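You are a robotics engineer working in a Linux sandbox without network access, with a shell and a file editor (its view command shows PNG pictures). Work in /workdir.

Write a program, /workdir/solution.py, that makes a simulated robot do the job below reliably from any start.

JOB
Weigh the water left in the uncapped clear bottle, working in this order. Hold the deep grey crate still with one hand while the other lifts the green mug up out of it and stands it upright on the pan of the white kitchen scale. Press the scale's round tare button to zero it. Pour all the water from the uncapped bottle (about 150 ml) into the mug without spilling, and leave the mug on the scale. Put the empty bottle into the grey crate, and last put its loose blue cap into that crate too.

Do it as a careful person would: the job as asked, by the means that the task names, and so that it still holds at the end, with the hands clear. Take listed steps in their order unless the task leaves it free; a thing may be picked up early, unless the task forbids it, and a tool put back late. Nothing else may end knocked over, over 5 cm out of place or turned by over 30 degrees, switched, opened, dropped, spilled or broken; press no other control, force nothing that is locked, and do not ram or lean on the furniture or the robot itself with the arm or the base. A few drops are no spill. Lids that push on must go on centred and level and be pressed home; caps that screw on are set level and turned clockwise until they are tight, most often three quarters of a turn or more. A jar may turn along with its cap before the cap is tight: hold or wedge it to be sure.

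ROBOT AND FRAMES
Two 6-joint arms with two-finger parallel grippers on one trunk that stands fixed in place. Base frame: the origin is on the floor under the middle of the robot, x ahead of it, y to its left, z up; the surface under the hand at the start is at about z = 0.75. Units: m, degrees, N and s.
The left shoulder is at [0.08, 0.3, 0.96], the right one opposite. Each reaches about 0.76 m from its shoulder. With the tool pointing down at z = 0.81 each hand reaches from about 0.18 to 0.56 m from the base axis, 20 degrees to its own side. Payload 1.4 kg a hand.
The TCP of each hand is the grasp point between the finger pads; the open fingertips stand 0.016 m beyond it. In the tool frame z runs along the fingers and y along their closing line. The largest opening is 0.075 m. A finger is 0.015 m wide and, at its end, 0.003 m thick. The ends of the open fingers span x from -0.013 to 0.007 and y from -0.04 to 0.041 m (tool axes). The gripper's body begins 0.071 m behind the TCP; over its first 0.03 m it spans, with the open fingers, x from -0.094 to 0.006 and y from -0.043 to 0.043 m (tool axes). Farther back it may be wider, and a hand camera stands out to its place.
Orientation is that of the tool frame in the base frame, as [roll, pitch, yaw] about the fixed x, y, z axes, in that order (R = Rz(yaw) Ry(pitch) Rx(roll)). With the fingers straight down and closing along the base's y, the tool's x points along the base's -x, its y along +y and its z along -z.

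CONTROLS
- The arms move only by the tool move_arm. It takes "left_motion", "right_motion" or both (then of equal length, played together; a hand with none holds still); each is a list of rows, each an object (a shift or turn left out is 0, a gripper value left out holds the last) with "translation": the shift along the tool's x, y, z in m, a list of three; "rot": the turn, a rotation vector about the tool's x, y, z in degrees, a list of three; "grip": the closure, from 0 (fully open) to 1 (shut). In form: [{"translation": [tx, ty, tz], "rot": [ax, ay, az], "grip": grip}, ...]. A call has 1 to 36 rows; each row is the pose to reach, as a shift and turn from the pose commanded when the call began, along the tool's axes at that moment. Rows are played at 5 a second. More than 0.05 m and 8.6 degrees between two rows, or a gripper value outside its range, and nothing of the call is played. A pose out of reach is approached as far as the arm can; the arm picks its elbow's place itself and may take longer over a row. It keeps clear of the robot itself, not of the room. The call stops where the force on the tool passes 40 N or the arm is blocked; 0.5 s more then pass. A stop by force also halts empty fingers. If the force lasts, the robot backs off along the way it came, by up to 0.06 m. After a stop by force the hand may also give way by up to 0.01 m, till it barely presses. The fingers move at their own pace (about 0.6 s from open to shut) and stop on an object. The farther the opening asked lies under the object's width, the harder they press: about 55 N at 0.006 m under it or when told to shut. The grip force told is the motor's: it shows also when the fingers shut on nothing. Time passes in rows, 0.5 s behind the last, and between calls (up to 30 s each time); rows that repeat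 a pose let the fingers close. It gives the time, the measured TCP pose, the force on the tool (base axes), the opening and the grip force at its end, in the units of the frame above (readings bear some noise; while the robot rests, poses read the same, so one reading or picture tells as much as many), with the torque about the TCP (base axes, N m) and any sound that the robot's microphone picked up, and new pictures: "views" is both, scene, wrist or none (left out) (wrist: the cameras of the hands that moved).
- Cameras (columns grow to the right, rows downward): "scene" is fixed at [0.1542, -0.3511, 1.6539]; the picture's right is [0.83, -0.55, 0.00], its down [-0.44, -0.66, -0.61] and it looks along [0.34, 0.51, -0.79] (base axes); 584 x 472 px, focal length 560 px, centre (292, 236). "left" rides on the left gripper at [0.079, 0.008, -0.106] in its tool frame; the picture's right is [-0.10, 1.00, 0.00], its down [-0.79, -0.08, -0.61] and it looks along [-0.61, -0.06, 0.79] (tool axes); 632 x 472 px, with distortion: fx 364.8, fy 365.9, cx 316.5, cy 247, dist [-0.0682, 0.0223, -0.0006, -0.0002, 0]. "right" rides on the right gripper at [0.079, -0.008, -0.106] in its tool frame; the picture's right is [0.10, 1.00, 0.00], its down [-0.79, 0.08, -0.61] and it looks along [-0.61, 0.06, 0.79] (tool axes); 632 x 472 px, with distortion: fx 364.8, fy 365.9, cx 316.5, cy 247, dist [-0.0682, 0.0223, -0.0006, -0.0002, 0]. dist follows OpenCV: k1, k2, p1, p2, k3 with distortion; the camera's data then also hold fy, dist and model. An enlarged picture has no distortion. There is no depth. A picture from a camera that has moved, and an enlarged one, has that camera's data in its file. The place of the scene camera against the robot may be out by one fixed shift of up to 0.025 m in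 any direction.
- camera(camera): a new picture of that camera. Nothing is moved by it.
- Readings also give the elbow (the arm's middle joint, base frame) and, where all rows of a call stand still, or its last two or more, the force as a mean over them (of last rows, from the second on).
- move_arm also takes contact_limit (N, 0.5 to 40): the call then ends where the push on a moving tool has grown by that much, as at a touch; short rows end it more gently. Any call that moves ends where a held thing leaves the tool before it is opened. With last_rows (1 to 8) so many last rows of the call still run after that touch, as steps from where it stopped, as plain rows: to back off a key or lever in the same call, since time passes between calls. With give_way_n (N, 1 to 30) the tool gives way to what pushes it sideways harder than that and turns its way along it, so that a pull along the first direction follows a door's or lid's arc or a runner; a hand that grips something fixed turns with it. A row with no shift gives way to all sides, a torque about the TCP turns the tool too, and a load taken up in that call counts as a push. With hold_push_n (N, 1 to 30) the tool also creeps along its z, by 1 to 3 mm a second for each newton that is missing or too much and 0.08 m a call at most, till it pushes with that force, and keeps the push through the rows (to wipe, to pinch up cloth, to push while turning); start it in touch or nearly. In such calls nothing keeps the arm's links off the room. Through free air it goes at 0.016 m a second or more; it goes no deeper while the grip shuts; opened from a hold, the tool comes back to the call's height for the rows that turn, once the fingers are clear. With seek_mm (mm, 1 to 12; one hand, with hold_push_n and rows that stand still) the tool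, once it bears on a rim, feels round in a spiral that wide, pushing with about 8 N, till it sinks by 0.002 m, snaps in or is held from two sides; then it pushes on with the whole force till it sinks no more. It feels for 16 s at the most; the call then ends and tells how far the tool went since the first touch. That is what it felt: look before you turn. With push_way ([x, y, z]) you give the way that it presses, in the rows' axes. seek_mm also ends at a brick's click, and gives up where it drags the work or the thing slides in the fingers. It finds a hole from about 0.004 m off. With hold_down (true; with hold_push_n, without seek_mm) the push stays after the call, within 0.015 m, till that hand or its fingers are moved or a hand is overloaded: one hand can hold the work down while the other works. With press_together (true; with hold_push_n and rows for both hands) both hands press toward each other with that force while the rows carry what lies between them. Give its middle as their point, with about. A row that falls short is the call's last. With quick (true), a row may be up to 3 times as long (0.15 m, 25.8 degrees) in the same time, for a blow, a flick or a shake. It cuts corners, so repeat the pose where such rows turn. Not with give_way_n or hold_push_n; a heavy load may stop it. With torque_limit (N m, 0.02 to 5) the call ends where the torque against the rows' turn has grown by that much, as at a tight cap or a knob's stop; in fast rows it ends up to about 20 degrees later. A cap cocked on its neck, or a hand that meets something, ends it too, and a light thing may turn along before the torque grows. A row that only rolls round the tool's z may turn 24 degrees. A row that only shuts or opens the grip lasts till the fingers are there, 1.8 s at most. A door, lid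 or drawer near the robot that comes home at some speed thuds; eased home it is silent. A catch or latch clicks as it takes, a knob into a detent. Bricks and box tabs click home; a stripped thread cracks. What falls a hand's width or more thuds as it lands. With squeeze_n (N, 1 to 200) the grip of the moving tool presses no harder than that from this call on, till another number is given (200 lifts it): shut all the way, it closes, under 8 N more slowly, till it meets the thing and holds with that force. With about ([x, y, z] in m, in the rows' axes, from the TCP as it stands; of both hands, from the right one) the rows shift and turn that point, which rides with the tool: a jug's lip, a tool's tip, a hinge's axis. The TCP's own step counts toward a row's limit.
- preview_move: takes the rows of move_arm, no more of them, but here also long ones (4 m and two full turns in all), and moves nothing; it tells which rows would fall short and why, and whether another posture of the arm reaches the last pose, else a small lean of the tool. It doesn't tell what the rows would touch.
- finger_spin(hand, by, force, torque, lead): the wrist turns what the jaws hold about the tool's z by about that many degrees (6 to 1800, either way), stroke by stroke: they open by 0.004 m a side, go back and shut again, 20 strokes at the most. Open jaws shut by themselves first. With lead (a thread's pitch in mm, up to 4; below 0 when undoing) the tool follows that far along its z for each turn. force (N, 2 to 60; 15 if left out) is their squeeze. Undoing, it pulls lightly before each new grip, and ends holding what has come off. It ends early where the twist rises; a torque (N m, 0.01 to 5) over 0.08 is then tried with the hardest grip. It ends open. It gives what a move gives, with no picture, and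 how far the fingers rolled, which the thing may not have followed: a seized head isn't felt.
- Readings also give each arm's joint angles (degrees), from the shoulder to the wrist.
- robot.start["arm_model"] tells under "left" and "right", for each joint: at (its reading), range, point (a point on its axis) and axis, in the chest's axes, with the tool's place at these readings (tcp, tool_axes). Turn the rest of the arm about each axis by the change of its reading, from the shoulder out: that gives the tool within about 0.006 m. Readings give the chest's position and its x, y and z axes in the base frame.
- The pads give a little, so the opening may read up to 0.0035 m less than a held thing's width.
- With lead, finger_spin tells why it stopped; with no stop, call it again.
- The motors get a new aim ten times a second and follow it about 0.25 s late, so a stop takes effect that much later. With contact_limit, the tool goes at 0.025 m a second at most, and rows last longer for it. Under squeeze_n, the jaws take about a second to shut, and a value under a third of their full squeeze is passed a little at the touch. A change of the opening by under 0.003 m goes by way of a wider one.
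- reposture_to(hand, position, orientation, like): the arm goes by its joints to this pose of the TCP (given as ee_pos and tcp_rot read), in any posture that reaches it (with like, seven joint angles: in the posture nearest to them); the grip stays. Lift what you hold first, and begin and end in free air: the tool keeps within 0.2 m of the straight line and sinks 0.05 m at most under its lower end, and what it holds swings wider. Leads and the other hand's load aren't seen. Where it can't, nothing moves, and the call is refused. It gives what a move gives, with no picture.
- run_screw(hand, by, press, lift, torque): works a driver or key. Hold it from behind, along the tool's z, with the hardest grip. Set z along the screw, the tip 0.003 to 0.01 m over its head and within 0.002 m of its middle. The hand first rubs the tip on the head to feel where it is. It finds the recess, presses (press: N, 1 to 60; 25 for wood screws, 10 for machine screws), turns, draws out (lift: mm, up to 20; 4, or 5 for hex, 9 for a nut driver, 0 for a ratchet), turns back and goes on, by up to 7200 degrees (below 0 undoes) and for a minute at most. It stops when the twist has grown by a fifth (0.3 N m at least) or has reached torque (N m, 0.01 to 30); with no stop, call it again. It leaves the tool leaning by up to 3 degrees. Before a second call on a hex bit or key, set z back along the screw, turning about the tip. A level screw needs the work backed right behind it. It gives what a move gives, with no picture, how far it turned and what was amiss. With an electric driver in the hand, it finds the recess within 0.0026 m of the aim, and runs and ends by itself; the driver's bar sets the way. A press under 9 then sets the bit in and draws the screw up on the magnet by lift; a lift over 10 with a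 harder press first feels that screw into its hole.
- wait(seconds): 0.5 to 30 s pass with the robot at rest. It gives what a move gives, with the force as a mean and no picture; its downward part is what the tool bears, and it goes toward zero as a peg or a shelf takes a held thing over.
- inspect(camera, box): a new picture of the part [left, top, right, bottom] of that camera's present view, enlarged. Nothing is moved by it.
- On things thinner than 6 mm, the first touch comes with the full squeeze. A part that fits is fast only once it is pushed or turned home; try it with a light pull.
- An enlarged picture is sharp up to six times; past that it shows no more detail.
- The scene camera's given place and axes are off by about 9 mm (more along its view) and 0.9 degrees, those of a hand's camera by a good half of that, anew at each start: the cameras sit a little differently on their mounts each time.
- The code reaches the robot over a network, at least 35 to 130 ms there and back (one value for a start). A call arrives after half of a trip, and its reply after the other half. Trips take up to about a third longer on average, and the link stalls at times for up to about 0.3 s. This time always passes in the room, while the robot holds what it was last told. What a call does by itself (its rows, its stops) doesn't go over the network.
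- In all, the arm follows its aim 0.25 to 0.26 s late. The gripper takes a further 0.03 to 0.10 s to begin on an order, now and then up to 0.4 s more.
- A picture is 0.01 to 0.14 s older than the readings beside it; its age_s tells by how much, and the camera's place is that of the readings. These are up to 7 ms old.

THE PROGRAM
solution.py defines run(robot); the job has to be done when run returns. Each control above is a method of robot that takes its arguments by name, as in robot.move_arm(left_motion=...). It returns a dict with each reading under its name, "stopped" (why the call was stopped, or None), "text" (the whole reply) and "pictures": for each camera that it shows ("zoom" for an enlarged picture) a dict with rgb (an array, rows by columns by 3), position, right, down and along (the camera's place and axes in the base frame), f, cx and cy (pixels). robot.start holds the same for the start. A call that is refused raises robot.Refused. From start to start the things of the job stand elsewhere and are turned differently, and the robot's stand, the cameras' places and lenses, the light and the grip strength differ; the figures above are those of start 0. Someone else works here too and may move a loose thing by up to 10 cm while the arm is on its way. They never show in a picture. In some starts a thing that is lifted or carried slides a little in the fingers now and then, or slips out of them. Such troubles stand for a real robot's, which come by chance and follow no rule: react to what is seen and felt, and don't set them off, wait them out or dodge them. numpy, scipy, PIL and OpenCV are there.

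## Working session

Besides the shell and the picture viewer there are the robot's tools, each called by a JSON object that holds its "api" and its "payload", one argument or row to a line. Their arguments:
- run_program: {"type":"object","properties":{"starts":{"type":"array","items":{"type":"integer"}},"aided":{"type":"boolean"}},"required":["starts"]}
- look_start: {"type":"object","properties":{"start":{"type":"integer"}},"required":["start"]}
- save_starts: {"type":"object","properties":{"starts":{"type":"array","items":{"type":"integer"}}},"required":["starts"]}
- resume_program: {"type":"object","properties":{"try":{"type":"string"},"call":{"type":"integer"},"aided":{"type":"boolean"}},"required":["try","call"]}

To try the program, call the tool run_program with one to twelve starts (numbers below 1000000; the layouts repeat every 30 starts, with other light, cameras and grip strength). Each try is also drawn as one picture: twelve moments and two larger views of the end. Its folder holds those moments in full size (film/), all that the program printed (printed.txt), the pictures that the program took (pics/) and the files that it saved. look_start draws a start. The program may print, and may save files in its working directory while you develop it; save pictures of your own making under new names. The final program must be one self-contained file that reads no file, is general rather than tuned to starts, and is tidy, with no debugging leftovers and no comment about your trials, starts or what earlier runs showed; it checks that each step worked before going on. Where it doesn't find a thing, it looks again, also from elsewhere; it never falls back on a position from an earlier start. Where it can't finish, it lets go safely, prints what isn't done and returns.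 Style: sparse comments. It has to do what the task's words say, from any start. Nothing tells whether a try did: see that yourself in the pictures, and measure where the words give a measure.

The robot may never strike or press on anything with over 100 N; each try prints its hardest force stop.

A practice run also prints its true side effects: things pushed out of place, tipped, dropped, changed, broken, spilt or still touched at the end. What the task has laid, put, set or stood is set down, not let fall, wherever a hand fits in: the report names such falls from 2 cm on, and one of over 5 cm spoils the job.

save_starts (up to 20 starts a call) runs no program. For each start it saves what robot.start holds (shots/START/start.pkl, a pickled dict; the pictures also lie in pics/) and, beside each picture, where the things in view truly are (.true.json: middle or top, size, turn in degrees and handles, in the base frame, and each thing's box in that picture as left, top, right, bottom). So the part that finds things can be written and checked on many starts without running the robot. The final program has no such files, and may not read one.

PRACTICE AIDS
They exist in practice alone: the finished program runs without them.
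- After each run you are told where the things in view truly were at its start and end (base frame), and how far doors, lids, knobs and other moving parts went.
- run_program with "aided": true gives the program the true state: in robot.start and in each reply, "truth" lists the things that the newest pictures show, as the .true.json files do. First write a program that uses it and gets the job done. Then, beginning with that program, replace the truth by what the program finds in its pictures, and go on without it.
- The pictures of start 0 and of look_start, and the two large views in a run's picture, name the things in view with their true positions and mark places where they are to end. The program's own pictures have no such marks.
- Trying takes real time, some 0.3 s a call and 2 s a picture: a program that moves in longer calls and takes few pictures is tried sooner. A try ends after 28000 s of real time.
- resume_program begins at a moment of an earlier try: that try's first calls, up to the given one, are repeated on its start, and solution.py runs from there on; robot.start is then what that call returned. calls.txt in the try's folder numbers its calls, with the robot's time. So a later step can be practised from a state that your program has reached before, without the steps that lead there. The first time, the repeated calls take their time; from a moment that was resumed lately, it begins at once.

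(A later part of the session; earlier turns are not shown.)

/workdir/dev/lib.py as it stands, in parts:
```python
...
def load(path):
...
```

```bash
cd /workdir && ls -la . src dev dev/parts runs && cat src/a_core.py
```

```text
.:
total 40
drwxr-xr-x  8 agent agent 4096 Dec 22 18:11 .
drwxr-xr-x 22 root  root  4096 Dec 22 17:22 ..
drwxr-xr-x  3 agent agent 4096 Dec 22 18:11 dev
drwxr-xr-x  2 agent agent 4096 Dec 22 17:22 pics
drwxr-xr-x  8 agent agent 4096 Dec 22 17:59 runs
drwxr-xr-x 22 agent agent 4096 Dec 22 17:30 shots
-rw-r--r--  1 agent agent 8011 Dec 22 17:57 solution.py
drwxr-xr-x  2 agent agent 4096 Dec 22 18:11 src
drwxr-xr-x  3 agent agent 4096 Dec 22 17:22 start0

dev:
total 14868
drwxr-xr-x 3 agent agent    4096 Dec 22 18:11 .
drwxr-xr-x 8 agent agent    4096 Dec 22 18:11 ..
-rw-r--r-- 1 agent agent 1908627 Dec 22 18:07 a.png
-rw-r--r-- 1 agent agent    4044 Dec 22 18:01 anchor.py
-rw-r--r-- 1 agent agent    2081 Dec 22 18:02 anchor2.py
-rw-r--r-- 1 agent agent  674861 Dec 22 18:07 b.png
-rw-r--r-- 1 agent agent    3182 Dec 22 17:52 calib_test.py
-rw-r--r-- 1 agent agent    1225 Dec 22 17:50 fitmodel.py
-rw-r--r-- 1 agent agent    1833 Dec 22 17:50 fitmodel2.py
-rw-r--r-- 1 agent agent    1639 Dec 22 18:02 fitmodel3.py
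-rw-r--r-- 1 agent agent    1729 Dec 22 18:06 geom.py
-rw-r--r-- 1 agent agent     832 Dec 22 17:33 kin0.py
-rw-r--r-- 1 agent agent    2538 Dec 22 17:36 lib.py
-rw-r--r-- 1 agent agent 3858810 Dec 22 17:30 m0.png
-rw-r--r-- 1 agent agent 3928346 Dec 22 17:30 m1.png
-rw-r--r-- 1 agent agent 2250343 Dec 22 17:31 m2.png
-rw-r--r-- 1 agent agent 2511101 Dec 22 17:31 m3.png
-rw-r--r-- 1 agent agent     770 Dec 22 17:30 montage.py
-rw-r--r-- 1 agent agent     732 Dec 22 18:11 off.py
drwxr-xr-x 2 agent agent    4096 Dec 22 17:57 parts
-rw-r--r-- 1 agent agent    5122 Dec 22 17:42 sfm.py
-rw-r--r-- 1 agent agent     566 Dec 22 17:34 t1.py
-rw-r--r-- 1 agent agent     720 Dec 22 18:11 t2.py
-rw-r--r-- 1 agent agent    1885 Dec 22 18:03 tips.py

dev/parts:
total 32
drwxr-xr-x 2 agent agent 4096 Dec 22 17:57 .
drwxr-xr-x 3 agent agent 4096 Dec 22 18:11 ..
-rw-r--r-- 1 agent agent 3621 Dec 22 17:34 base0.py
-rw-r--r-- 1 agent agent 3049 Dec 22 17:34 exp1.py
-rw-r--r-- 1 agent agent 3440 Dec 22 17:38 exp2.py
-rw-r--r-- 1 agent agent 1620 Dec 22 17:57 exp3.py
-rw-r--r-- 1 agent agent  778 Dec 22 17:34 logger.py
-rw-r--r-- 1 agent agent 1992 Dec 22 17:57 rig0.py

runs:
total 32
drwxr-xr-x 8 agent agent 4096 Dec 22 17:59 .
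drwxr-xr-x 8 agent agent 4096 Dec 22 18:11 ..
drwxr-xr-x 4 agent agent 4096 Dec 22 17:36 002_start0
drwxr-xr-x 4 agent agent 4096 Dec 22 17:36 002_start3
drwxr-xr-x 4 agent agent 4096 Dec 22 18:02 003_start0
drwxr-xr-x 4 agent agent 4096 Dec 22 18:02 003_start3
drwxr-xr-x 4 agent agent 4096 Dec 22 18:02 003_start4
drwxr-xr-x 4 agent agent 4096 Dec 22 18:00 004_start13

src:
total 32
drwxr-xr-x 2 agent agent 4096 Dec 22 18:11 .
drwxr-xr-x 8 agent agent 4096 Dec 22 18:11 ..
-rw-r--r-- 1 agent agent 9181 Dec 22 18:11 a_core.py
-rw-r--r-- 1 agent agent 8656 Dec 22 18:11 b_view.py
"""Weighs the water of a bottle in a mug on a kitchen scale, then clears the bottle and its cap into a crate.

Lengths are in m and angles in degrees. A pose is a pair (position, rotation matrix) in the base frame.
"""
from dataclasses import dataclass, replace
from itertools import combinations, product

import cv2
import numpy as np
from scipy.optimize import least_squares
from scipy.spatial.transform import Rotation

TABLE = 0.75
UP = np.array([0.0, 0.0, 1.0])
OPENING = 0.075

CRATE_HALF, CRATE_HEIGHT, CRATE_FLOOR, CRATE_WALL = np.array([0.2, 0.15]), 0.17, 0.012, 0.013
HOLE_COUNT, HOLE_PITCH, HOLE_SIZE = (8, 5), np.array([0.042, 0.0477]), 0.0255
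SCALE_HALF, SCALE_HEIGHT = np.array([0.11, 0.085]), 0.018
PAN = np.array([0.018, 0.0, SCALE_HEIGHT])
BUTTON, BUTTON_RADIUS = np.array([-0.086, -0.055, 0.021]), 0.009
DISPLAY, DISPLAY_HALF = np.array([-0.086, -0.001, SCALE_HEIGHT]), np.array([0.012, 0.0295])
MUG_RADIUS, MUG_HEIGHT = 0.039, 0.095
BOTTLE_RADIUS, BOTTLE_HEIGHT, NECK_RADIUS = 0.032, 0.213, 0.014
LABEL_FOOT, LABEL_TOP, SHOULDER, NECK_FOOT, NECK_RING = 0.062, 0.110, 0.145, 0.19, 0.199
CAP_RADIUS, CAP_HEIGHT = 0.016, 0.013


class Failure(Exception):
    """A step did not work."""


# ---------------------------------------------------------------- geometry

def vec(*parts):
    return np.stack(np.broadcast_arrays(*parts), -1).astype(float)


def norm(v):
    return np.linalg.norm(v, axis=-1)


def unit(v):
    return v / np.maximum(norm(v), 1e-12)[..., None]


def cos(degrees):
    return np.cos(np.radians(degrees))


def sin(degrees):
    return np.sin(np.radians(degrees))


def bearing(v):
    return np.degrees(np.arctan2(v[..., 1], v[..., 0]))


def wrap(degrees):
    return (degrees + 180) % 360 - 180


def about(axis, degrees):
    k = "xyz".index(axis)
    i, j = (k + 1) % 3, (k + 2) % 3
    m = np.zeros(np.shape(degrees) + (3, 3))
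    m[..., k, k] = 1
    m[..., i, i] = m[..., j, j] = cos(degrees)
    m[..., j, i] = sin(degrees)
    m[..., i, j] = -m[..., j, i]
    return m


def turn(degrees):
    return Rotation.from_rotvec(degrees, degrees=True).as_matrix()


def turn_of(matrix):
    return Rotation.from_matrix(matrix).as_rotvec(degrees=True)


def apply(rot, v):
    return np.einsum("...ij,...j->...i", rot, v)


def transposed(rot):
    return np.swapaxes(rot, -1, -2)


def aim(heading, tilt, roll=0.0):
    """Tool axes with the fingers raised by tilt from straight down, toward heading."""
    return about("z", heading) @ about("y", 180.0 - np.asarray(tilt)) @ about("z", roll)


def grid(*ranges):
    return [g.ravel() for g in np.meshgrid(*ranges, indexing="ij")]


@dataclass
class Thing:
    """Where a thing is: the middle of its underside and its axes, in the base frame or in a hand's."""
    pos: np.ndarray
    rot: np.ndarray
    score: float = 0.0

    @property
    def yaw(self):
        return bearing(self.rot[:, 0])

    @property
    def lean(self):
        return np.degrees(np.arccos(np.clip(self.rot[2, 2], -1, 1)))

    def at(self, local):
        return self.pos + np.asarray(local) @ self.rot.T

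    def local(self, points):
        return (points - self.pos) @ self.rot

    def seen_from(self, pos, rot):
        return Thing(rot.T @ (self.pos - pos), rot.T @ self.rot, self.score)

    def carried_to(self, pos, rot):
        return Thing(pos + rot @ self.pos, rot @ self.rot, self.score)


# ---------------------------------------------------------------- arms

class Chain:
    """An arm's nominal kinematics; at zero angles the upper arm stands upright and the rest points ahead."""
    ZERO = np.array([0, 0, 0, 90, 0, 90, 0])
    JOINTS = [0, 1, 3, 4, 5, 6]

    def __init__(self, model, chest):
        rot, shift, points, axes = np.eye(3), np.zeros(3), [], []
        for point, axis, at, zero in zip(model["point"], model["axis"], model["at"], self.ZERO):
            points.append(rot @ point + shift)
            axes.append(rot @ axis)
            step = turn(np.array(axis) * (zero - at))
            shift, rot = shift + rot @ (point - step @ point), rot @ step
        tcp = rot @ model["tcp"] + shift
        self.base = vec(points[0][0], points[0][1], points[1][2]) + chest
        self.offset = points[1][0] - points[0][0]
        self.upper = points[3][2] - points[1][2]
        self.fore = (points[4] - points[3]) * [1, 0, 1]
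        self.link = points[5][0] - points[4][0]
        self.wrist = vec(tcp[2] - points[4][2], 0, points[5][0] - tcp[0])
        self.sign = np.sign([axes[0][2], 1, 1, 1, axes[5][2], axes[6][0]])
        self.low, self.high = np.sort([self.angles(ends) for ends in np.array(model["range"]).T], axis=0)

    def angles(self, readings):
        return (readings - self.ZERO)[self.JOINTS] * self.sign

    def forward(self, q):
        """The tool's pose, and the origin and axes of each link."""
        swing = about("z", q[..., 0])
        upper, fore, link = (swing @ about("y", q[..., 1:n].sum(-1)) for n in (2, 3, 4))
        shoulder = self.base + swing[..., 0] * self.offset
        elbow = shoulder + upper[..., 2] * self.upper
        hinge = elbow + fore @ self.fore
        rot = link @ about("z", q[..., 4]) @ about("x", q[..., 5]) @ about("y", 90.0)
        pos = hinge + link[..., 0] * self.link - rot @ self.wrist
        return pos, rot, ((shoulder, upper), (elbow, fore), (hinge, link))

    def inverse(self, pos, rot):
        wrist = pos + rot @ self.wrist - self.base
        swing = bearing(wrist)
        local = about("z", -swing) @ rot
        pitch = bearing(vec(local[..., 0, 2], -local[..., 2, 2]))
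        hinge = vec(norm(wrist[..., :2]) - self.offset - self.link * cos(pitch), wrist[..., 2] + self.link * sin(pitch))
        upper, fore, span = self.upper, norm(self.fore), norm(hinge)
        at_shoulder, at_elbow = np.degrees(np.arccos(np.clip(
            [(upper ** 2 + span ** 2 - fore ** 2) / (2 * upper * span),
             (upper ** 2 + fore ** 2 - span ** 2) / (2 * upper * fore)], -1, 1)))
        lift = 90 - bearing(hinge) - at_shoulder
        bend = 90 - at_elbow + bearing(self.fore[::2])
        side = np.degrees(np.arcsin(np.clip(local[..., 1, 2], -1, 1)))
        return vec(swing, lift, bend, pitch - lift - bend, side, bearing(vec(local[..., 1, 1], local[..., 1, 0])))

    def slack(self, q):
        """Degrees left to the nearest joint stop or to a nearly straight elbow."""
        straight = q[..., 2] + 80 - bearing(self.fore[::2])
        return np.minimum(np.minimum(q - self.low, self.high - q).min(-1), straight)


class Arm:
    """An arm's state and the errors between its motor angles and the true places of its hand and camera."""
    # Spread of the errors: joint zeros, camera turn, camera shift, base shift, base tilt.
    SPREAD = np.r_[1.0, 0.5, 0.5, 4.0, 2.5, 2.5, [0.3] * 3, [0.004] * 3, [0.02] * 3, 0.3, 0.6]
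    BACKLASH = np.array([0.15, 0.02, 0.02, 0.02, 0.06, 0.02])
    SAG = np.array([[0, 0.28, 0, 0, 0, 0], [0, 0.18, 0.2, 0, 0, 0], [0, 0.05, 0.06, 0.29, 0, 0]])

    def __init__(self, name, start):
        self.name = name
        self.side = 1 if name == "left" else -1
        self.chain = Chain(start["arm_model"][name], np.array(start["chest position"]))
        self.set_errors(np.zeros(len(self.SPREAD)))
        self.q, self.lag, self.trim = None, np.zeros(6), np.zeros(6)
        self.read(start)
        self.home, self.command = self.q, self.q
        picture = start["pictures"][name]
        axes = Rotation.from_matrix(np.c_[picture["right"], picture["down"], picture["along"]]).as_matrix()
        self.mount = Thing(np.array(picture["position"]), axes).seen_from(*self.chain.forward(self.q)[:2])
        self.load = None

    def set_errors(self, errors):
        self.zeros, self.camera_turn, self.camera_shift = errors[:6], turn(errors[6:9]), errors[9:12]
        self.base_shift, self.base_turn = errors[12:15], turn([errors[15], errors[16], 0])

    def read(self, reply):
        q = self.chain.angles(np.array(reply[self.name + "_joint angles"]))
        if self.q is not None:
            self.lag = np.clip(self.lag + q - self.q, -self.BACKLASH, self.BACKLASH)
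        self.q = q
        self.width = reply[self.name + "_gripper_width"]
        self.squeeze = reply[self.name + "_grasp_force"]

    def deviation(self, q):
        return self.zeros + vec(sin(q[..., 1]), cos(q[..., 1:3].sum(-1)), cos(q[..., 1:4].sum(-1))) @ self.SAG

    def frames(self, q):
        """The true frames of the tool and the three long links at motor angles q."""
        pos, rot, links = self.chain.forward(q + self.deviation(q))
        base = self.chain.base
        return [((p - base) @ self.base_turn.T + base + self.base_shift, self.base_turn @ r)
                for p, r in ((pos, rot), *links)]

    def pose(self, q=None):
        return self.frames(self.q - self.lag if q is None else q)[0]

    def solve(self, pos, rot):
        base = self.chain.base
        q = self.chain.inverse((pos - base - self.base_shift) @ self.base_turn + base, self.base_turn.T @ rot)
        return q - self.deviation(q - self.zeros)

    @property
    def camera(self):
        return Thing(self.mount.pos + self.camera_shift, self.mount.rot @ self.camera_turn)
```

```bash
cd /workdir && cat src/b_view.py && cat dev/off.py dev/t2.py dev/lib.py dev/parts/rig0.py dev/parts/logger.py
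```

```text
# ---------------------------------------------------------------- pictures

def hand_parts(width):
    """Corners of the two fingers and the palm in the tool frame."""
    fingers = [[(x, side * (width / 2 + y), z) for x, y, z in (
        (0.006, 0, 0.016), (0.006, 0.003, 0.016), (-0.012, 0, 0.016), (-0.012, 0.003, 0.016),
        (0.007, 0, -0.062), (0.007, 0.032, -0.062), (-0.094, 0, -0.056), (-0.094, 0.032, -0.056))] for side in (-1, 1)]
    palm = list(product((0.006, -0.094), (-0.075, 0.075), (-0.058, -0.08)))
    return [np.array(part) for part in (*fingers, palm)]


class View:
    """A hand camera's picture with the arm's state at that moment."""

    def __init__(self, picture, arm):
        self.rgb, self.arm, self.q, self.width = picture["rgb"], arm, arm.q - arm.lag, arm.width
        self.focal = np.array([picture["f"], picture.get("fy", picture["f"])])
        self.centre = np.array([picture["cx"], picture["cy"]])
        self.dist = np.array(picture.get("dist", np.zeros(5)), float)
        self.place()

    def place(self):
        self.hand = self.arm.pose(self.q)
        self.camera = self.arm.camera.carried_to(*self.hand)
        self.layers = {}

    def pixels(self, local):
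        """Pixels of points given in the camera's frame; far outside the picture if they are not in front of it."""
        depth = np.maximum(local[..., 2], 1e-4)
        x, y = local[..., 0] / depth, local[..., 1] / depth
        k1, k2, p1, p2 = self.dist[:4]
        r2 = np.minimum(x * x + y * y, 2.0)
        gain, skew = 1 + r2 * (k1 + k2 * r2), 2 * np.clip(p1 * y + p2 * x, -0.01, 0.01)
        return vec(x * (gain + skew) + p2 * r2, y * (gain + skew) + p1 * r2) * self.focal + self.centre

    def project(self, points):
        return self.pixels(self.camera.local(points))

    def rays(self, pixels):
        """Unit directions in the camera's frame."""
        flat = cv2.undistortPoints(((pixels - self.centre) / self.focal)[:, None], np.eye(3), self.dist)[:, 0]
        return unit(vec(flat[:, 0], flat[:, 1], 1))

    def free(self, margin=4):
        """Mask of the pixels that the camera's own hand does not hide."""
        hidden = np.zeros(self.rgb.shape[:2], np.uint8)
        for part in hand_parts(self.width):
            corners = np.clip(self.pixels(self.arm.camera.local(part)), -8000, 8000)
            cv2.fillConvexPoly(hidden, cv2.convexHull(corners.astype(np.int32)), 1)
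        return cv2.dilate(hidden, np.ones((2 * margin + 1,) * 2)) == 0

    def layer(self, name):
        """A logarithmic measure of brightness or colour per pixel, NaN where the hand is."""
        if not self.layers:
            colour = np.log(cv2.GaussianBlur(self.rgb.astype(np.float32), (0, 0), 0.6) + 14)
            colour[~self.free()] = np.nan
            r, g, b = np.moveaxis(colour, 2, 0)
            self.layers = {"light": (r + g + b) / 3, "green": g - np.maximum(r, b), "blue": b - np.maximum(r, g - 0.15),
                           "warm": r - b, "lime": g - b}
        return self.layers[name]

    def sample(self, name, points):
        """A layer's values at a two-dimensional array of points."""
        pixels = np.clip(self.project(points), -99, 9999).astype(np.float32)
        return cv2.remap(self.layer(name), pixels, None, cv2.INTER_LINEAR, borderValue=np.nan)


# ---------------------------------------------------------------- calibration

FINGERTIPS = np.array([[0.005, -0.0396, 0.016], [0.005, 0.0396, 0.016]])


def find_fingertips(views):
    """Pixels of the two open fingertips, which stay dark in all of one camera's pictures."""
    light = np.sort([view.rgb.max(2) for view in views], axis=0)[-2].astype(np.float32)
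    tips = []
    for guess in views[0].pixels(views[0].arm.camera.local(FINGERTIPS)).round():
        patch = cv2.resize(cv2.getRectSubPix(light, (121, 121), tuple(guess)), None, fx=4, fy=4)
        dark = patch < (np.percentile(patch[-40:], 8) + np.percentile(patch[:60], 30)) / 2
        _, labels, stats, _ = cv2.connectedComponentsWithStats(dark.astype(np.uint8))
        rows, columns = np.nonzero(labels == 1 + stats[1:, cv2.CC_STAT_AREA].argmax())
        top = rows < rows.min() + 12
        tips.append(guess + (vec(columns[top].mean(), rows[top].mean()) + 0.5) / 4 - 60.5)
    return np.array(tips)


def match_features(views):
    """For each feature seen in two pictures: their two indices and the two rays."""
    sift = cv2.SIFT_create(1200, contrastThreshold=0.02, enable_precise_upscale=True)
    features = []
    for view in views:
        keys, marks = sift.detectAndCompute(cv2.cvtColor(view.rgb, cv2.COLOR_RGB2GRAY), view.free(28).astype(np.uint8))
        if len(keys) < 10:
            raise Failure("a picture shows too little to calibrate the arms")
        features.append((view.rays(np.array([key.pt for key in keys])), np.sqrt(marks / marks.sum(1, keepdims=True))))
    matches = []
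    for a, b in combinations(range(len(views)), 2):
        unlike = 1 - features[a][1] @ features[b][1].T
        best = unlike.argmin(1)
        nearest, second = np.partition(unlike, 1, axis=1)[:, :2].T
        sure = np.nonzero((unlike.argmin(0)[best] == np.arange(len(best))) & (nearest < 0.55 * second))[0]
        matches += [(a, b, features[a][0][i], features[b][0][best[i]]) for i in sure]
    return [np.array(column) for column in zip(*matches)]


def calibrate(arms, views):
    """Fits both arms' errors so that matched rays meet, the table is level and the fingertips are where they show."""
    first, second, first_rays, second_rays = match_features(views)
    own = [[i for i, view in enumerate(views) if view.arm is arm] for arm in arms]
    tips = [find_fingertips([views[i] for i in indices]) for indices in own]
    angles = np.array([view.q for view in views])
    focal = views[0].focal[0]

    def misfits(x, chosen):
        eyes, axes, extra = np.zeros((len(views), 3)), np.zeros((len(views), 3, 3)), [x]
        for arm, errors, indices, seen in zip(arms, x.reshape(2, -1), own, tips):
            arm.set_errors(errors * arm.SPREAD)
            pos, rot = arm.pose(angles[indices])
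            eyes[indices], axes[indices] = pos + rot @ arm.camera.pos, rot @ arm.camera.rot
            extra.append(np.arcsinh((views[indices[0]].pixels(arm.camera.local(FINGERTIPS)) - seen).ravel()) * 4)
            extra.append((arm.pose(arm.home)[0] - arm.chain.forward(arm.home)[0]) / 0.004)
        eye, base = eyes[first[chosen]], eyes[second[chosen]] - eyes[first[chosen]]
        a, b = apply(axes[first[chosen]], first_rays[chosen]), apply(axes[second[chosen]], second_rays[chosen])
        across_a, across_b, normal = np.cross(base, a), np.cross(base, b), np.cross(a, b)
        gap = focal * (across_a * b).sum(1) / np.hypot(norm(across_a), norm(across_b))
        distance = (across_b * normal).sum(1) / (norm(normal) ** 2 + 1e-12)
        on_table = unit(a * ((TABLE + 0.001 - eye[:, 2]) / np.minimum(a[:, 2], -0.05))[:, None] - base)
        off_table = focal * (np.cross(on_table, b) * unit(across_b)).sum(1) * 0.7
        return gap, off_table, distance, eye + a * distance[:, None], np.concatenate(extra)

    def softened(values, scale):
        return 0.5 * np.sign(values) * np.sqrt(np.log1p((values / scale) ** 2))

    def residuals(x, chosen, flat, scale):
        gap, off_table, _, _, extra = misfits(x, chosen)
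        return np.r_[softened(gap, scale), softened(off_table[flat], scale), extra]

    x = np.zeros(2 * len(Arm.SPREAD))
    for gate, scale, level in ((50, 8, False), (15, 3, False), (4, 1, False), (2.5, 1, True), (1.5, 0.5, True)):
        gap, _, distance, points, _ = misfits(x, slice(None))
        chosen = (abs(gap) < gate) & (distance > 0.12) & (distance < 2)
        if chosen.sum() < 300:
            raise Failure("the pictures have too little in common to calibrate the arms")
        flat = table_points(points[chosen]) & level
        x = least_squares(residuals, x, args=(chosen, flat, scale), max_nfev=15).x
    misfits(x, chosen)
    for view in views:
        view.place()
    return x


def table_points(points):
    """Marks the points of the best-filled nearly level plane near the table's height."""
    slope_x, slope_y = grid(np.arange(-0.04, 0.041, 0.002), np.arange(-0.03, 0.031, 0.003))
    heights = points[:, 2] - np.outer(slope_x, points[:, 0] - 0.5) - np.outer(slope_y, points[:, 1])
    levels = np.arange(TABLE - 0.025, TABLE + 0.025, 0.001)
    counts = np.array([np.convolve(np.histogram(row, levels)[0], [1, 2, 1], "same") for row in heights])
    plane, level = np.unravel_index(counts.argmax(), counts.shape)
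    return abs(heights[plane] - levels[level] - 0.0005) < 0.0025

import sys,time,warnings
from dev.lib import *
warnings.simplefilter('ignore')
for _f in sorted(glob.glob('/workdir/src/[a-y]*.py')): exec(compile(open(_f).read(),_f,'exec'))
def replay(run):
    L=load(run);s=L[0][2];arms=[Arm(h,s) for h in('left','right')];V=[];last=None
    for i,(n,k,r) in enumerate(L):
        if 't' in r and 'left_joint angles' in r:
            for a in arms: a.read(r)
        for c,p in (r.get('pictures') or {}).items():
            c2=k.get('camera') if c=='zoom' else c
            if c2!='scene':
                v=View(p,arms[c2=='right']);v.i=i;v.zoom=c=='zoom';v.reply=r;V.append(v)
    return L,arms,V
def fmt(x): return [np.round(k*Arm.SPREAD*([1]*9+[1000]*6+[1,1]),1) for k in x.reshape(2,-1)]
from dev.off import *
for run in sys.argv[1:]:
    L,arms,V=replay(run);V=[v for v in V if v.i>0];rng=np.random.default_rng(0)
    Rs,Cs,_=pickle.load(open(run+'/true.pkl','rb'))
    for n in (12,8,8,8,6):
        ids=rng.choice(np.arange(3,33),n,replace=False);t=time.time()
        for a in arms: a.set_errors(np.zeros(17))
        x=calibrate(arms,[v for v in V if v.i in ids]);t=time.time()-t
        for v in V: v.place()
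        E=np.array([np.r_[(v.camera.pos-C)*1000,turn_of(v.camera.rot@R.T)] for v,R,C in zip(V,Rs,Cs)])
        s=np.array([v.arm.side>0 for v in V])
        print(n,round(t,1),'L',np.round(E[s].mean(0),1),'R',np.round(E[~s].mean(0),1),'sd',np.round(E[s].std(0),2))
    print(*fmt(x),sep='\n')
import pickle,json,glob,os,numpy as np,cv2
np.set_printoptions(precision=4,suppress=True,linewidth=170)
def load(path):
    if os.path.isdir(path): path=glob.glob(path+'/**/log.pkl',recursive=True)[0]
    out=[]
    with open(path,'rb') as f:
        while True:
            try: n,k,r=pickle.load(f)
            except EOFError: break
            for c,p in (r.get('pictures') or {}).items(): p['rgb']=cv2.imdecode(p['rgb'],1)
            out.append((n,k,r))
    return out
def mont(imgs,cols,scale=1.0):
    h=max(i.shape[0] for i in imgs);w=max(i.shape[1] for i in imgs)
    rows=(len(imgs)+cols-1)//cols
    M=np.zeros((rows*h,cols*w,3),np.uint8)
    for k,i in enumerate(imgs):
        M[(k//cols)*h:(k//cols)*h+i.shape[0],(k%cols)*w:(k%cols)*w+i.shape[1]]=i
    if scale!=1: M=cv2.resize(M,None,fx=scale,fy=scale,interpolation=cv2.INTER_AREA)
    return M
def lab(rgb,t):
    im=rgb[:,:,::-1].copy(); cv2.putText(im,str(t),(5,25),0,0.8,(255,0,255),2); return im
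def proj(p,X):
    X=np.atleast_2d(X)-p['position']
    x,y,z=X@p['right'],X@p['down'],X@p['along']
    z=np.where(z>0.01,z,np.nan);x=x/z;y=y/z
    if 'dist' in p:
        k1,k2,p1,p2,k3=p['dist'];r2=x*x+y*y;r2=np.where(r2<2,r2,np.nan);g=1+k1*r2+k2*r2*r2
        x,y=x*g+2*p1*x*y+p2*(r2+2*x*x),y*g+p1*(r2+2*y*y)+2*p2*x*y
    return np.c_[x*p['f']+p['cx'],y*p.get('fy',p['f'])+p['cy']]
def poly(im,uv,col,s=1):
    for a,b in zip(uv[:-1],uv[1:]):
        if np.isfinite(a).all() and np.isfinite(b).all() and abs(a).max()<3000 and abs(b).max()<3000: cv2.line(im,tuple(np.int32(((a+.5)*s-.5)*16)),tuple(np.int32(((b+.5)*s-.5)*16)),col,1,cv2.LINE_AA,4)
def rect(c,sx,sy,yaw,z):
    t=np.linspace(0,1,15)[:,None];P=np.array([[1,1],[-1,1],[-1,-1],[1,-1],[1,1]])*[sx/2,sy/2]
    Q=np.vstack([a+(b-a)*t for a,b in zip(P[:-1],P[1:])]);a=np.radians(yaw)
    Q=Q@np.array([[np.cos(a),np.sin(a)],[-np.sin(a),np.cos(a)]])+c[:2]
    return np.c_[Q,np.full(len(Q),z)]
def circ(c,r,z):
    t=np.linspace(0,2*np.pi,40);return np.c_[c[0]+r*np.cos(t),c[1]+r*np.sin(t),np.full(40,z)]
def truth(r): return {t['name']:t for t in r['truth']}
def overlay(im,p,T,col=(255,0,255),s=1):
    cr=T['spare crate'];sc=T['kitchen scale'];m=T['mug'];b=T['water bottle'];l=T['lid']
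    c=cr.get('centre',cr.get('top'))
    for X in (rect(c,.4,.3,cr['yaw'],.92),rect(sc['centre'],.17,.22,sc['yaw'],.768),circ(m['centre'],.039,.857),circ(b['centre'],.032,.75),circ(b['centre'],.013,.963),circ(l['centre'],.016,.763),circ(np.array(sc['centre'])+[-.086,-.055,0],.009,.769)):
        poly(im,proj(p,X),col,s)

class Rig:
    def __init__(self, robot):
        self.r = robot; self.last = robot.start
        self.chain = {h: Chain(robot.start["arm_model"][h], np.array(robot.start["chest position"])) for h in ("left", "right")}
        self.cmd = {h: self.pose(h) for h in ("left", "right")}
    def pose(self, h):
        return np.array(self.last[h + "_ee_pos"]), Rotation.from_euler("xyz", self.last[h + "_tcp_rot"], degrees=True).as_matrix()
    def go(self, views="wrist", grip=None, line=False, **targets):
        paths = {}
        n = 3
        for h, (p, R) in targets.items():
            p0, R0 = self.cmd[h]
            n = max(n, np.linalg.norm(p - p0) / 0.022, np.degrees(np.linalg.norm(turn_vector(R0.T @ R))) / 4.5)
        n = min(34, int(math.ceil(n)))
        kw = {}
        for h, (p, R) in targets.items():
            p0, R0 = self.cmd[h]
            c = self.chain[h]
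            q0, q1 = c.inverse(p0, R0)[0], c.inverse(p, R)[0]
            rows = []
            for i in list(range(1, n + 1)) + [n, n]:
                s = 0.5 - 0.5 * math.cos(math.pi * i / n)
                if line:
                    pi, Ri = p0 + (p - p0) * s, R0 @ turn(turn_vector(R0.T @ R) * s)
                else:
                    pi, Ri, _ = c.forward(q0 + (q1 - q0) * s)
                rows.append({"translation": list(R0.T @ (pi - p0)), "rot": list(np.degrees(turn_vector(R0.T @ Ri)))})
                if grip is not None: rows[-1]["grip"] = grip
            kw[h + "_motion"] = rows
            self.cmd[h] = (np.array(p), R)
        self.last = self.r.move_arm(views=views, **kw)
        for h in targets:
            p, R = self.pose(h)
            c = self.chain[h]
            if self.last["stopped"] or any("reach" in k for k in self.last): print(h[0], self.last["t"], np.round((p - self.cmd[h][0]) * 1000, 1), np.round(c.angles(self.last[h + "_joint angles"]) - c.inverse(*self.cmd[h])[0], 1), self.last["stopped"], [v for k, v in self.last.items() if "reach" in k and h in k])


import pickle as _pickle
class _Log:
    def __init__(self, robot):
        self._r = robot; self.start = robot.start; self.Refused = robot.Refused
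        self._f = open("log.pkl", "wb"); self._n = 0
        self._put("start", {}, robot.start)
    def _put(self, name, kw, reply):
        r = dict(reply)
        if r.get("pictures"):
            r["pictures"] = {c: {**p, "rgb": cv2.imencode(".png", p["rgb"])[1]} for c, p in r["pictures"].items()}
        _pickle.dump((name, kw, r), self._f); self._f.flush()
    def __getattr__(self, name):
        def call(**kw):
            reply = getattr(self._r, name)(**kw)
            self._n += 1
            self._put(name, kw, reply)
            return reply
        return call
_run = run
def run(robot):
    _run(_Log(robot))
```

View /workdir/start0/pics/000_scene.png

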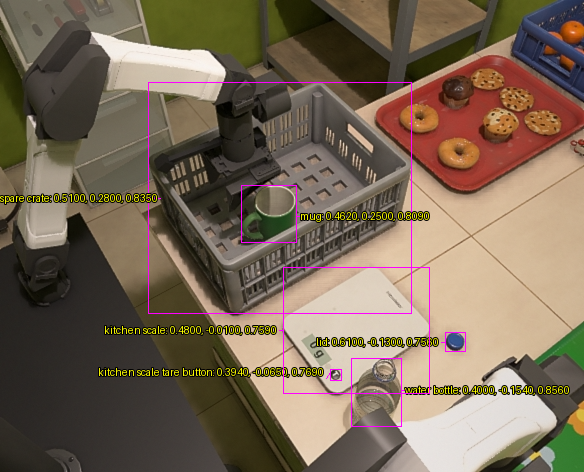

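```bash
cd /workdir && cat dev/parts/exp3.py && ls runs/003_start0 runs/003_start0/film | head -40 && cat runs/003_start0/printed.txt | tail -20 && python -c "
from dev.lib import *
L=load('runs/003_start0')
for t in L[0][2]['truth']: print(t)
print(L[3][2]['text'])
print(L[0][2]['arm_model']['left'])
"; cat dev/anchor.py
```

```text
def zoom(robot, cam, pic, point, size):
    d = np.array(point) - pic["position"]
    z = d @ pic["along"]
    u, v = pic["cx"] + pic["f"] * (d @ pic["right"]) / z, pic["cy"] + pic["f"] * (d @ pic["down"]) / z
    w = pic["f"] * size / z / 2
    H, W = pic["rgb"].shape[:2]
    h = w * H / W
    u, v = min(max(u, w), W - w), min(max(v, h), H - h)
    return robot.inspect(camera=cam, box=[int(u - w), int(v - h), int(u + w), int(v + h)])

def run(robot):
    g = Rig(robot)
    L, R = g.cmd["left"], g.cmd["right"]
    A = np.array
    T = {t["name"]: t for t in robot.start["truth"]}
    sc = robot.start["pictures"]["scene"]
    g.go(left=(L[0] + [0, 0, 0.10], L[1]), right=(R[0] + [0, 0, 0.10], R[1]), views="none", line=True)
    g.go(left=(L[0] + [0, 0, 0.16], aim(0, 12)), right=(R[0] + [0, 0, 0.16], aim(0, 12)), views="both", line=True)
    robot.inspect(camera="right", box=[160, 150, 280, 240])
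    robot.inspect(camera="right", box=[370, 170, 490, 260])
    zoom(robot, "scene", sc, T["water bottle"]["centre"], 0.3)
    zoom(robot, "scene", sc, T["mug"]["centre"], 0.2)
    zoom(robot, "scene", sc, T["kitchen scale"]["centre"], 0.3)
    zoom(robot, "scene", sc, A(T["mug"]["centre"]) + [-0.13, -0.1, 0.09], 0.2)
    for grip, pose in ((0, aim(0, 25)), (1, aim(0, 25)), (0, aim(0, 25, 90)), (0, aim(0, 25, -90))):
        g.go(right=(A([0.42, -0.05, 1.03]), pose), grip=grip, views="both")
        zoom(robot, "scene", sc, A([0.42, -0.05, 1.03]) - pose[:, 2] * 0.1, 0.4)
    g.go(right=(A([0.42, -0.2, 1.03]), aim(0, 12)), grip=1, views="wrist")
    robot.inspect(camera="right", box=[260, 150, 380, 240])
runs/003_start0:
D.pkl
calls.txt
film
film.png
kin.pkl
log.pkl
pics
printed.txt
sfm.pkl
solution.py
true.pkl

runs/003_start0/film:
00_0s.png
01_7s.png
02_12s.png
03_24s.png
04_30s.png
05_44s.png
06_50s.png
07_63s.png
08_70s.png
09_82s.png
10_88s.png
11_100s.png
l 69.6 [-0.1  0.6  0.9] [ 0.3 -0.3  0.3 -0.2 -0.4  0.3] None []
r 69.6 [-1.1 -0.7  2.7] [-0.1 -0.8  0.8 -0.4  0.  -0.1] None []
l 73.0 [ 0.9 -0.2 -0.6] [-0.3  0.6 -0.7  0.5  0.4  0.3] None []
r 73.0 [ 0.7  1.1 -5.6] [ 0.2  1.2 -1.1  1.1 -0.5  0.3] None []
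l 76.7 [-0.9 -1.4  0.5] [-0.3 -0.5  0.4 -0.3  0.2  0.3] None []
r 76.7 [ 0.7  1.2 -0. ] [ 0.1 -0.1  0.1 -0.3  0.2  0. ] None []
l 79.5 [ 2.5 -0.2 -0.8] [-0.3  0.7 -0.8  0.2  0.3 -0.5] None []
r 79.5 [-0.7  0.9 -0. ] [ 0.3 -0.6  0.6 -0.5 -0.5  0.3] None []
l 82.3 [ 0.7  0.1 -0.6] [-0.2  0.3 -0.1 -0.2  0.2 -0.8] None []
r 82.3 [-1.2 -0.5 -6.7] [-0.1  0.3  0.7  0.3  0.2 -0.3] None []
l 85.1 [-1.7 -0.  -0.9] [ 0.2 -0.5  0.8 -0.3 -0.3  0. ] None []
r 85.1 [ 1.6 -0.9  0.6] [ 0.3  0.1 -0.1 -0.4 -0.5  0.5] None []
l 88.3 [-1.2  1.4  2.2] [ 0.1 -0.1 -0.4  0.5  0.4 -0.6] None []
r 88.3 [-4.2 -0.1 -1.6] [-0.2 -0.5  0.8  0.3  0.3 -0.4] None []
l 93.0 [ 1.6 -0.3  0.2] [ 0.2  0.3 -0.2 -0.2 -0.2 -0.4] None []
r 93.0 [ 2.9 -0.3  1.3] [-0.2  0.5 -0.4 -0.2 -0.2  0.3] None []
l 97.0 [ 0.5 -0.6  0.2] [-0.1  0.  -0.2 -0.   0.1  0.2] None []
r 97.0 [-0.9 -1.2  2.2] [-0.2 -0.8  0.7 -0.4  0.3 -0.3] None []
l 100.0 [ 1.2 -0.1  0.9] [-0.   0.7 -1.1  0.8  0.1  0.1] None []
r 100.0 [ 1.4  0.5 -1.7] [ 0.1  0.9 -1.   0.8 -0.3 -0.1] None []
{'name': 'spare crate', 'centre': [0.51, 0.28, 0.835], 'size': [0.4, 0.3, 0.17], 'yaw': 0.0, 'tilt': 0, 'foot_top_z': [0.75, 0.92], 'handles': [[0.315, 0.28, 0.905], [0.705, 0.28, 0.905]]}
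{'name': 'mug', 'centre': [0.462, 0.25, 0.809], 'size': [0.116, 0.078, 0.095], 'yaw': 180.0, 'tilt': 0, 'foot_top_z': [0.762, 0.857], 'handles': [[0.408, 0.25, 0.817]]}
{'name': 'kitchen scale pan', 'top': [0.498, -0.01, 0.768], 'size': [0.146, 0.14], 'yaw': -90.0}
{'name': 'kitchen scale tare button', 'centre': [0.394, -0.065, 0.769], 'handles': [[0.394, -0.065, 0.771]], 'moves': 'slides', 'axis': [0.0, 0.0, -1.0], 'now': -0.0, 'shut_open': [0.0, 0.002]}
{'name': 'water bottle', 'centre': [0.4, -0.154, 0.856], 'size': [0.064, 0.064, 0.213], 'yaw': 150.0, 'tilt': 0, 'foot_top_z': [0.75, 0.963]}
{'name': 'lid', 'centre': [0.61, -0.13, 0.756], 'size': [0.032, 0.032, 0.013], 'yaw': -90.0, 'tilt': 0, 'foot_top_z': [0.75, 0.763]}
{'name': 'kitchen scale', 'centre': [0.48, -0.01, 0.759], 'size': [0.17, 0.22, 0.018], 'yaw': -90.0, 'tilt': 0, 'foot_top_z': [0.75, 0.768]}
t: 6.8
left_ee_pos: [0.4022, 0.3052, 1.0222]
left_tcp_rot: [-168.2, 20.9, 163.9]
left_ft_force: [3.9, 0.9, 2.1]
left_mean force: [4.28, 0.3, 2.89]
left_moment: [0.01, 0.06, 0.05]
left_gripper_width: 0.0748
left_grasp_force: 0.1
left_joint angles: [-7.2, 11.0, 0.0, 83.1, 71.2, 71.0, -23.0]
left_elbow: [0.1291, 0.3114, 1.2184]
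right_ee_pos: [0.3158, -0.2569, 1.0208]
right_tcp_rot: [-166.2, 11.4, -132.7]
right_ft_force: [2.0, 1.1, 2.7]
right_mean force: [3.17, 1.2, 2.86]
right_moment: [0.0, 0.04, -0.02]
right_gripper_width: 0.075
right_grasp_force: 0.1
right_joint angles: [18.5, -9.5, 0.0, 104.5, 68.4, 96.7, -28.4]
right_elbow: [0.0377, -0.3054, 1.2222]
left joints allow a turn about the tool's z of: [90.0, -150.0]
right joints allow a turn about the tool's z of: [160.0, -90.0]
chest position: [-0.0001, 0.0, 0.96]
chest axes: [[1.0, 0.0, 0.0], [0.0, 1.0, 0.0], [0.0, 0.0, 1.0]]
{'at': [-0.28, 26.58, 0.0, 93.22, 59.94, 90.3, -0.21], 'range': [[-148.0, 173.0], [-88.0, 118.0], [0.0, 0.0], [2.0, 175.0], [-88.0, 88.0], [2.0, 178.0], [-118.0, 118.0]], 'point': [[0.06, 0.3, -0.0409], [0.08, 0.3001, 0.0], [0.08, 0.3001, 0.0], [0.1981, 0.3006, 0.2361], [0.4405, 0.3018, 0.1664], [0.4804, 0.302, 0.0926], [0.441, 0.302, 0.0571]], 'axis': [[0.0, 0.0, -1.0], [-0.0048, 1.0, 0.0], [0.0, 0.0, 0.0], [-0.0048, 1.0, 0.0], [-0.0048, 1.0, 0.0], [1.0, 0.0048, 0.0046], [-0.0046, -0.0052, 1.0]], 'slides': [False, False, False, False, False, False, False], 'tcp': [0.3976, 0.3026, -0.0741], 'tool_axes': [[-1.0, -0.0012, -0.0046], [-0.0013, 1.0, 0.0052], [0.0046, 0.0052, -1.0]]}
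from dev.sfm import *
from scipy.optimize import least_squares
exec(open('dev/parts/base0.py').read())
def anchored(run):
    L=load(run);V=views(L);T=truth(L[0][2]);Rs,Cs,X,good=pickle.load(open(run+'/sfm.pkl','rb'))
    return V,T,Rs,Cs,X
def setpose(V,Rs,Cs):
    for v,R,C in zip(V,Rs,Cs): v['p'].update(position=C,right=R[:,0],down=R[:,1],along=R[:,2])
def sample(im,uv):
    return cv2.remap(im,uv[...,0].astype(np.float32),uv[...,1].astype(np.float32),cv2.INTER_LINEAR,borderValue=0)
def ortho(V,x0,x1,y0,y1,z,res,maxd=0.6):
    xs=np.arange(x1,x0,-res);ys=np.arange(y1,y0,-res);G=np.stack(np.broadcast_arrays(xs[:,None],ys[None],z),-1);S=[]
    for v in V:
        if np.linalg.norm(v['p']['position']-[(x0+x1)/2,(y0+y1)/2,z])>maxd: continue
        uv=np.nan_to_num(proj(v['p'],G.reshape(-1,3)),nan=-9).reshape(*G.shape[:2],2)
        a=sample(v['p']['rgb'],uv).astype(np.float32);a[sample(v['mask'],uv)==0]=np.nan;S.append(a)
    return np.nan_to_num(np.nanmedian(S,0)).astype(np.uint8)
def tri(V,guess,detect):
    X=np.array(guess)
    for rad in (40,12):
        A=np.zeros((3,3));b=np.zeros(3);O=[]
        for v in V:
            uv=proj(v['p'],X)[0]
            if not(20<uv[0]<610 and 20<uv[1]<450) or not v['mask'][int(uv[1])-15:int(uv[1])+15,int(uv[0])-15:int(uv[0])+15].all(): continue
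            c=detect(v,uv,rad,np.linalg.norm(X-v['p']['position']))
            if c is not None: O.append((v,c))
        s=least_squares(lambda x:np.ravel([proj(v['p'],x)[0]-c for v,c in O]),X,loss='cauchy',f_scale=0.7);X=s.x
    return X,len(O),np.median(abs(s.fun))
def blob(m,uv,rad,amin,amax):
    n,l,st,ce=cv2.connectedComponentsWithStats(m.astype(np.uint8));best=None
    for i in range(1,n):
        if amin<st[i,4]<amax and np.linalg.norm(ce[i]-uv)<rad:
            c=cv2.findContours((l==i).astype(np.uint8),0,1)[0][0]
            if len(c)<8: continue
            e=cv2.fitEllipse(cv2.convexHull(c)) if len(cv2.convexHull(c))>5 else None
            if e and (best is None or st[i,4]>best[0]): best=(st[i,4],np.array(e[0]))
    return None if best is None else best[1]
def dcap(v,uv,rad,d):
    im=v['p']['rgb'].astype(int);return blob(im[...,2]-im[...,0]>25,uv,rad,(365*.016/d)**2*1.5,(365*.016/d)**2*6)
def dbut(v,uv,rad,d):
    im=v['p']['rgb'].astype(int);return blob(im.max(2)<140,uv,rad,(365*.009/d)**2*1,(365*.009/d)**2*5)
if __name__=='__main__':
  for run,g in zip(sys.argv[1:],([.6,-.26,-.05,9.7,2.2,-1.3,4.6],[.38,-1.36,2.14,8,11.1,1.7,-14.8],[.32,4.77,.8,-25.9,9.7,-5.1,1.8])):
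    V,T,Rs,Cs,X=anchored(run);G=turn(np.radians(g[:3]));f=lambda P:(1+g[6]/1000)*(P-[.4,0,1])@G.T+[.4,0,1]+np.array(g[3:6])/1000
    Rs,Cs,X=G@Rs,f(Cs),f(X);setpose(V,Rs,Cs)
    for n,d in(('lid',dcap),('kitchen scale tare button',dbut)):
        x,k,e=tri(V,T[n]['centre'],d);print(n,np.round((x-T[n]['centre'])*1000,1),k,e)
    for lo,hi in((.74,.76),):
        s=(X[:,2]>lo)&(X[:,2]<hi)&(X[:,0]<1)&(X[:,1]<T['lid']['centre'][1]-.1)
        r=least_squares(lambda a:a[0]+a[1]*(X[s,0]-.5)+a[2]*(X[s,1]+.3)-X[s,2],[.75,0,0],loss='cauchy',f_scale=.0005);print('mat',r.x,s.sum())
    c=T['mug']['centre']
    s=(X[:,2]>.735)&(X[:,2]<.78)&(abs(X[:,0]-c[0]-.05)<.17)&(abs(X[:,1]-c[1]-.03)<.12);print('floor',np.percentile(X[s,2],[10,30,50,70,90]))
    pickle.dump((Rs,Cs,X),open(run+'/kin.pkl','wb'))
    if 'start0' in run:
        a=ortho(V,.29,.73,.11,.45,.92,.0005);b=ortho(V,.29,.73,-.23,.11,.768,.0005);c=ortho(V,.29,.73,.11,.45,.762,.0005)
        for im,y1 in((a,.45),(b,.11),(c,.45)):
            for x in np.arange(.3,.73,.01): cv2.line(im,(0,round((.73-x)/.0005)),(14 if round(x*100)%5==0 else 6,round((.73-x)/.0005)),(255,0,255))
            for y in np.arange(y1,y1-.34,-.01): cv2.line(im,(round((y1-y)/.0005),0),(round((y1-y)/.0005),14 if round(y*100)%5==0 else 6),(255,0,255))
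        f2=lambda P,y1:np.c_[(y1-P[:,1])/.0005,(.73-P[:,0])/.0005]
        poly(a,f2(rect([.51,.28],.4,.3,0,0),.45),(255,0,255));poly(b,f2(rect([.48,-.01],.22,.17,0,0),.11),(255,0,255))
        cv2.imwrite('dev/a.png',np.hstack([a,c,b])[:,:,::-1])
```

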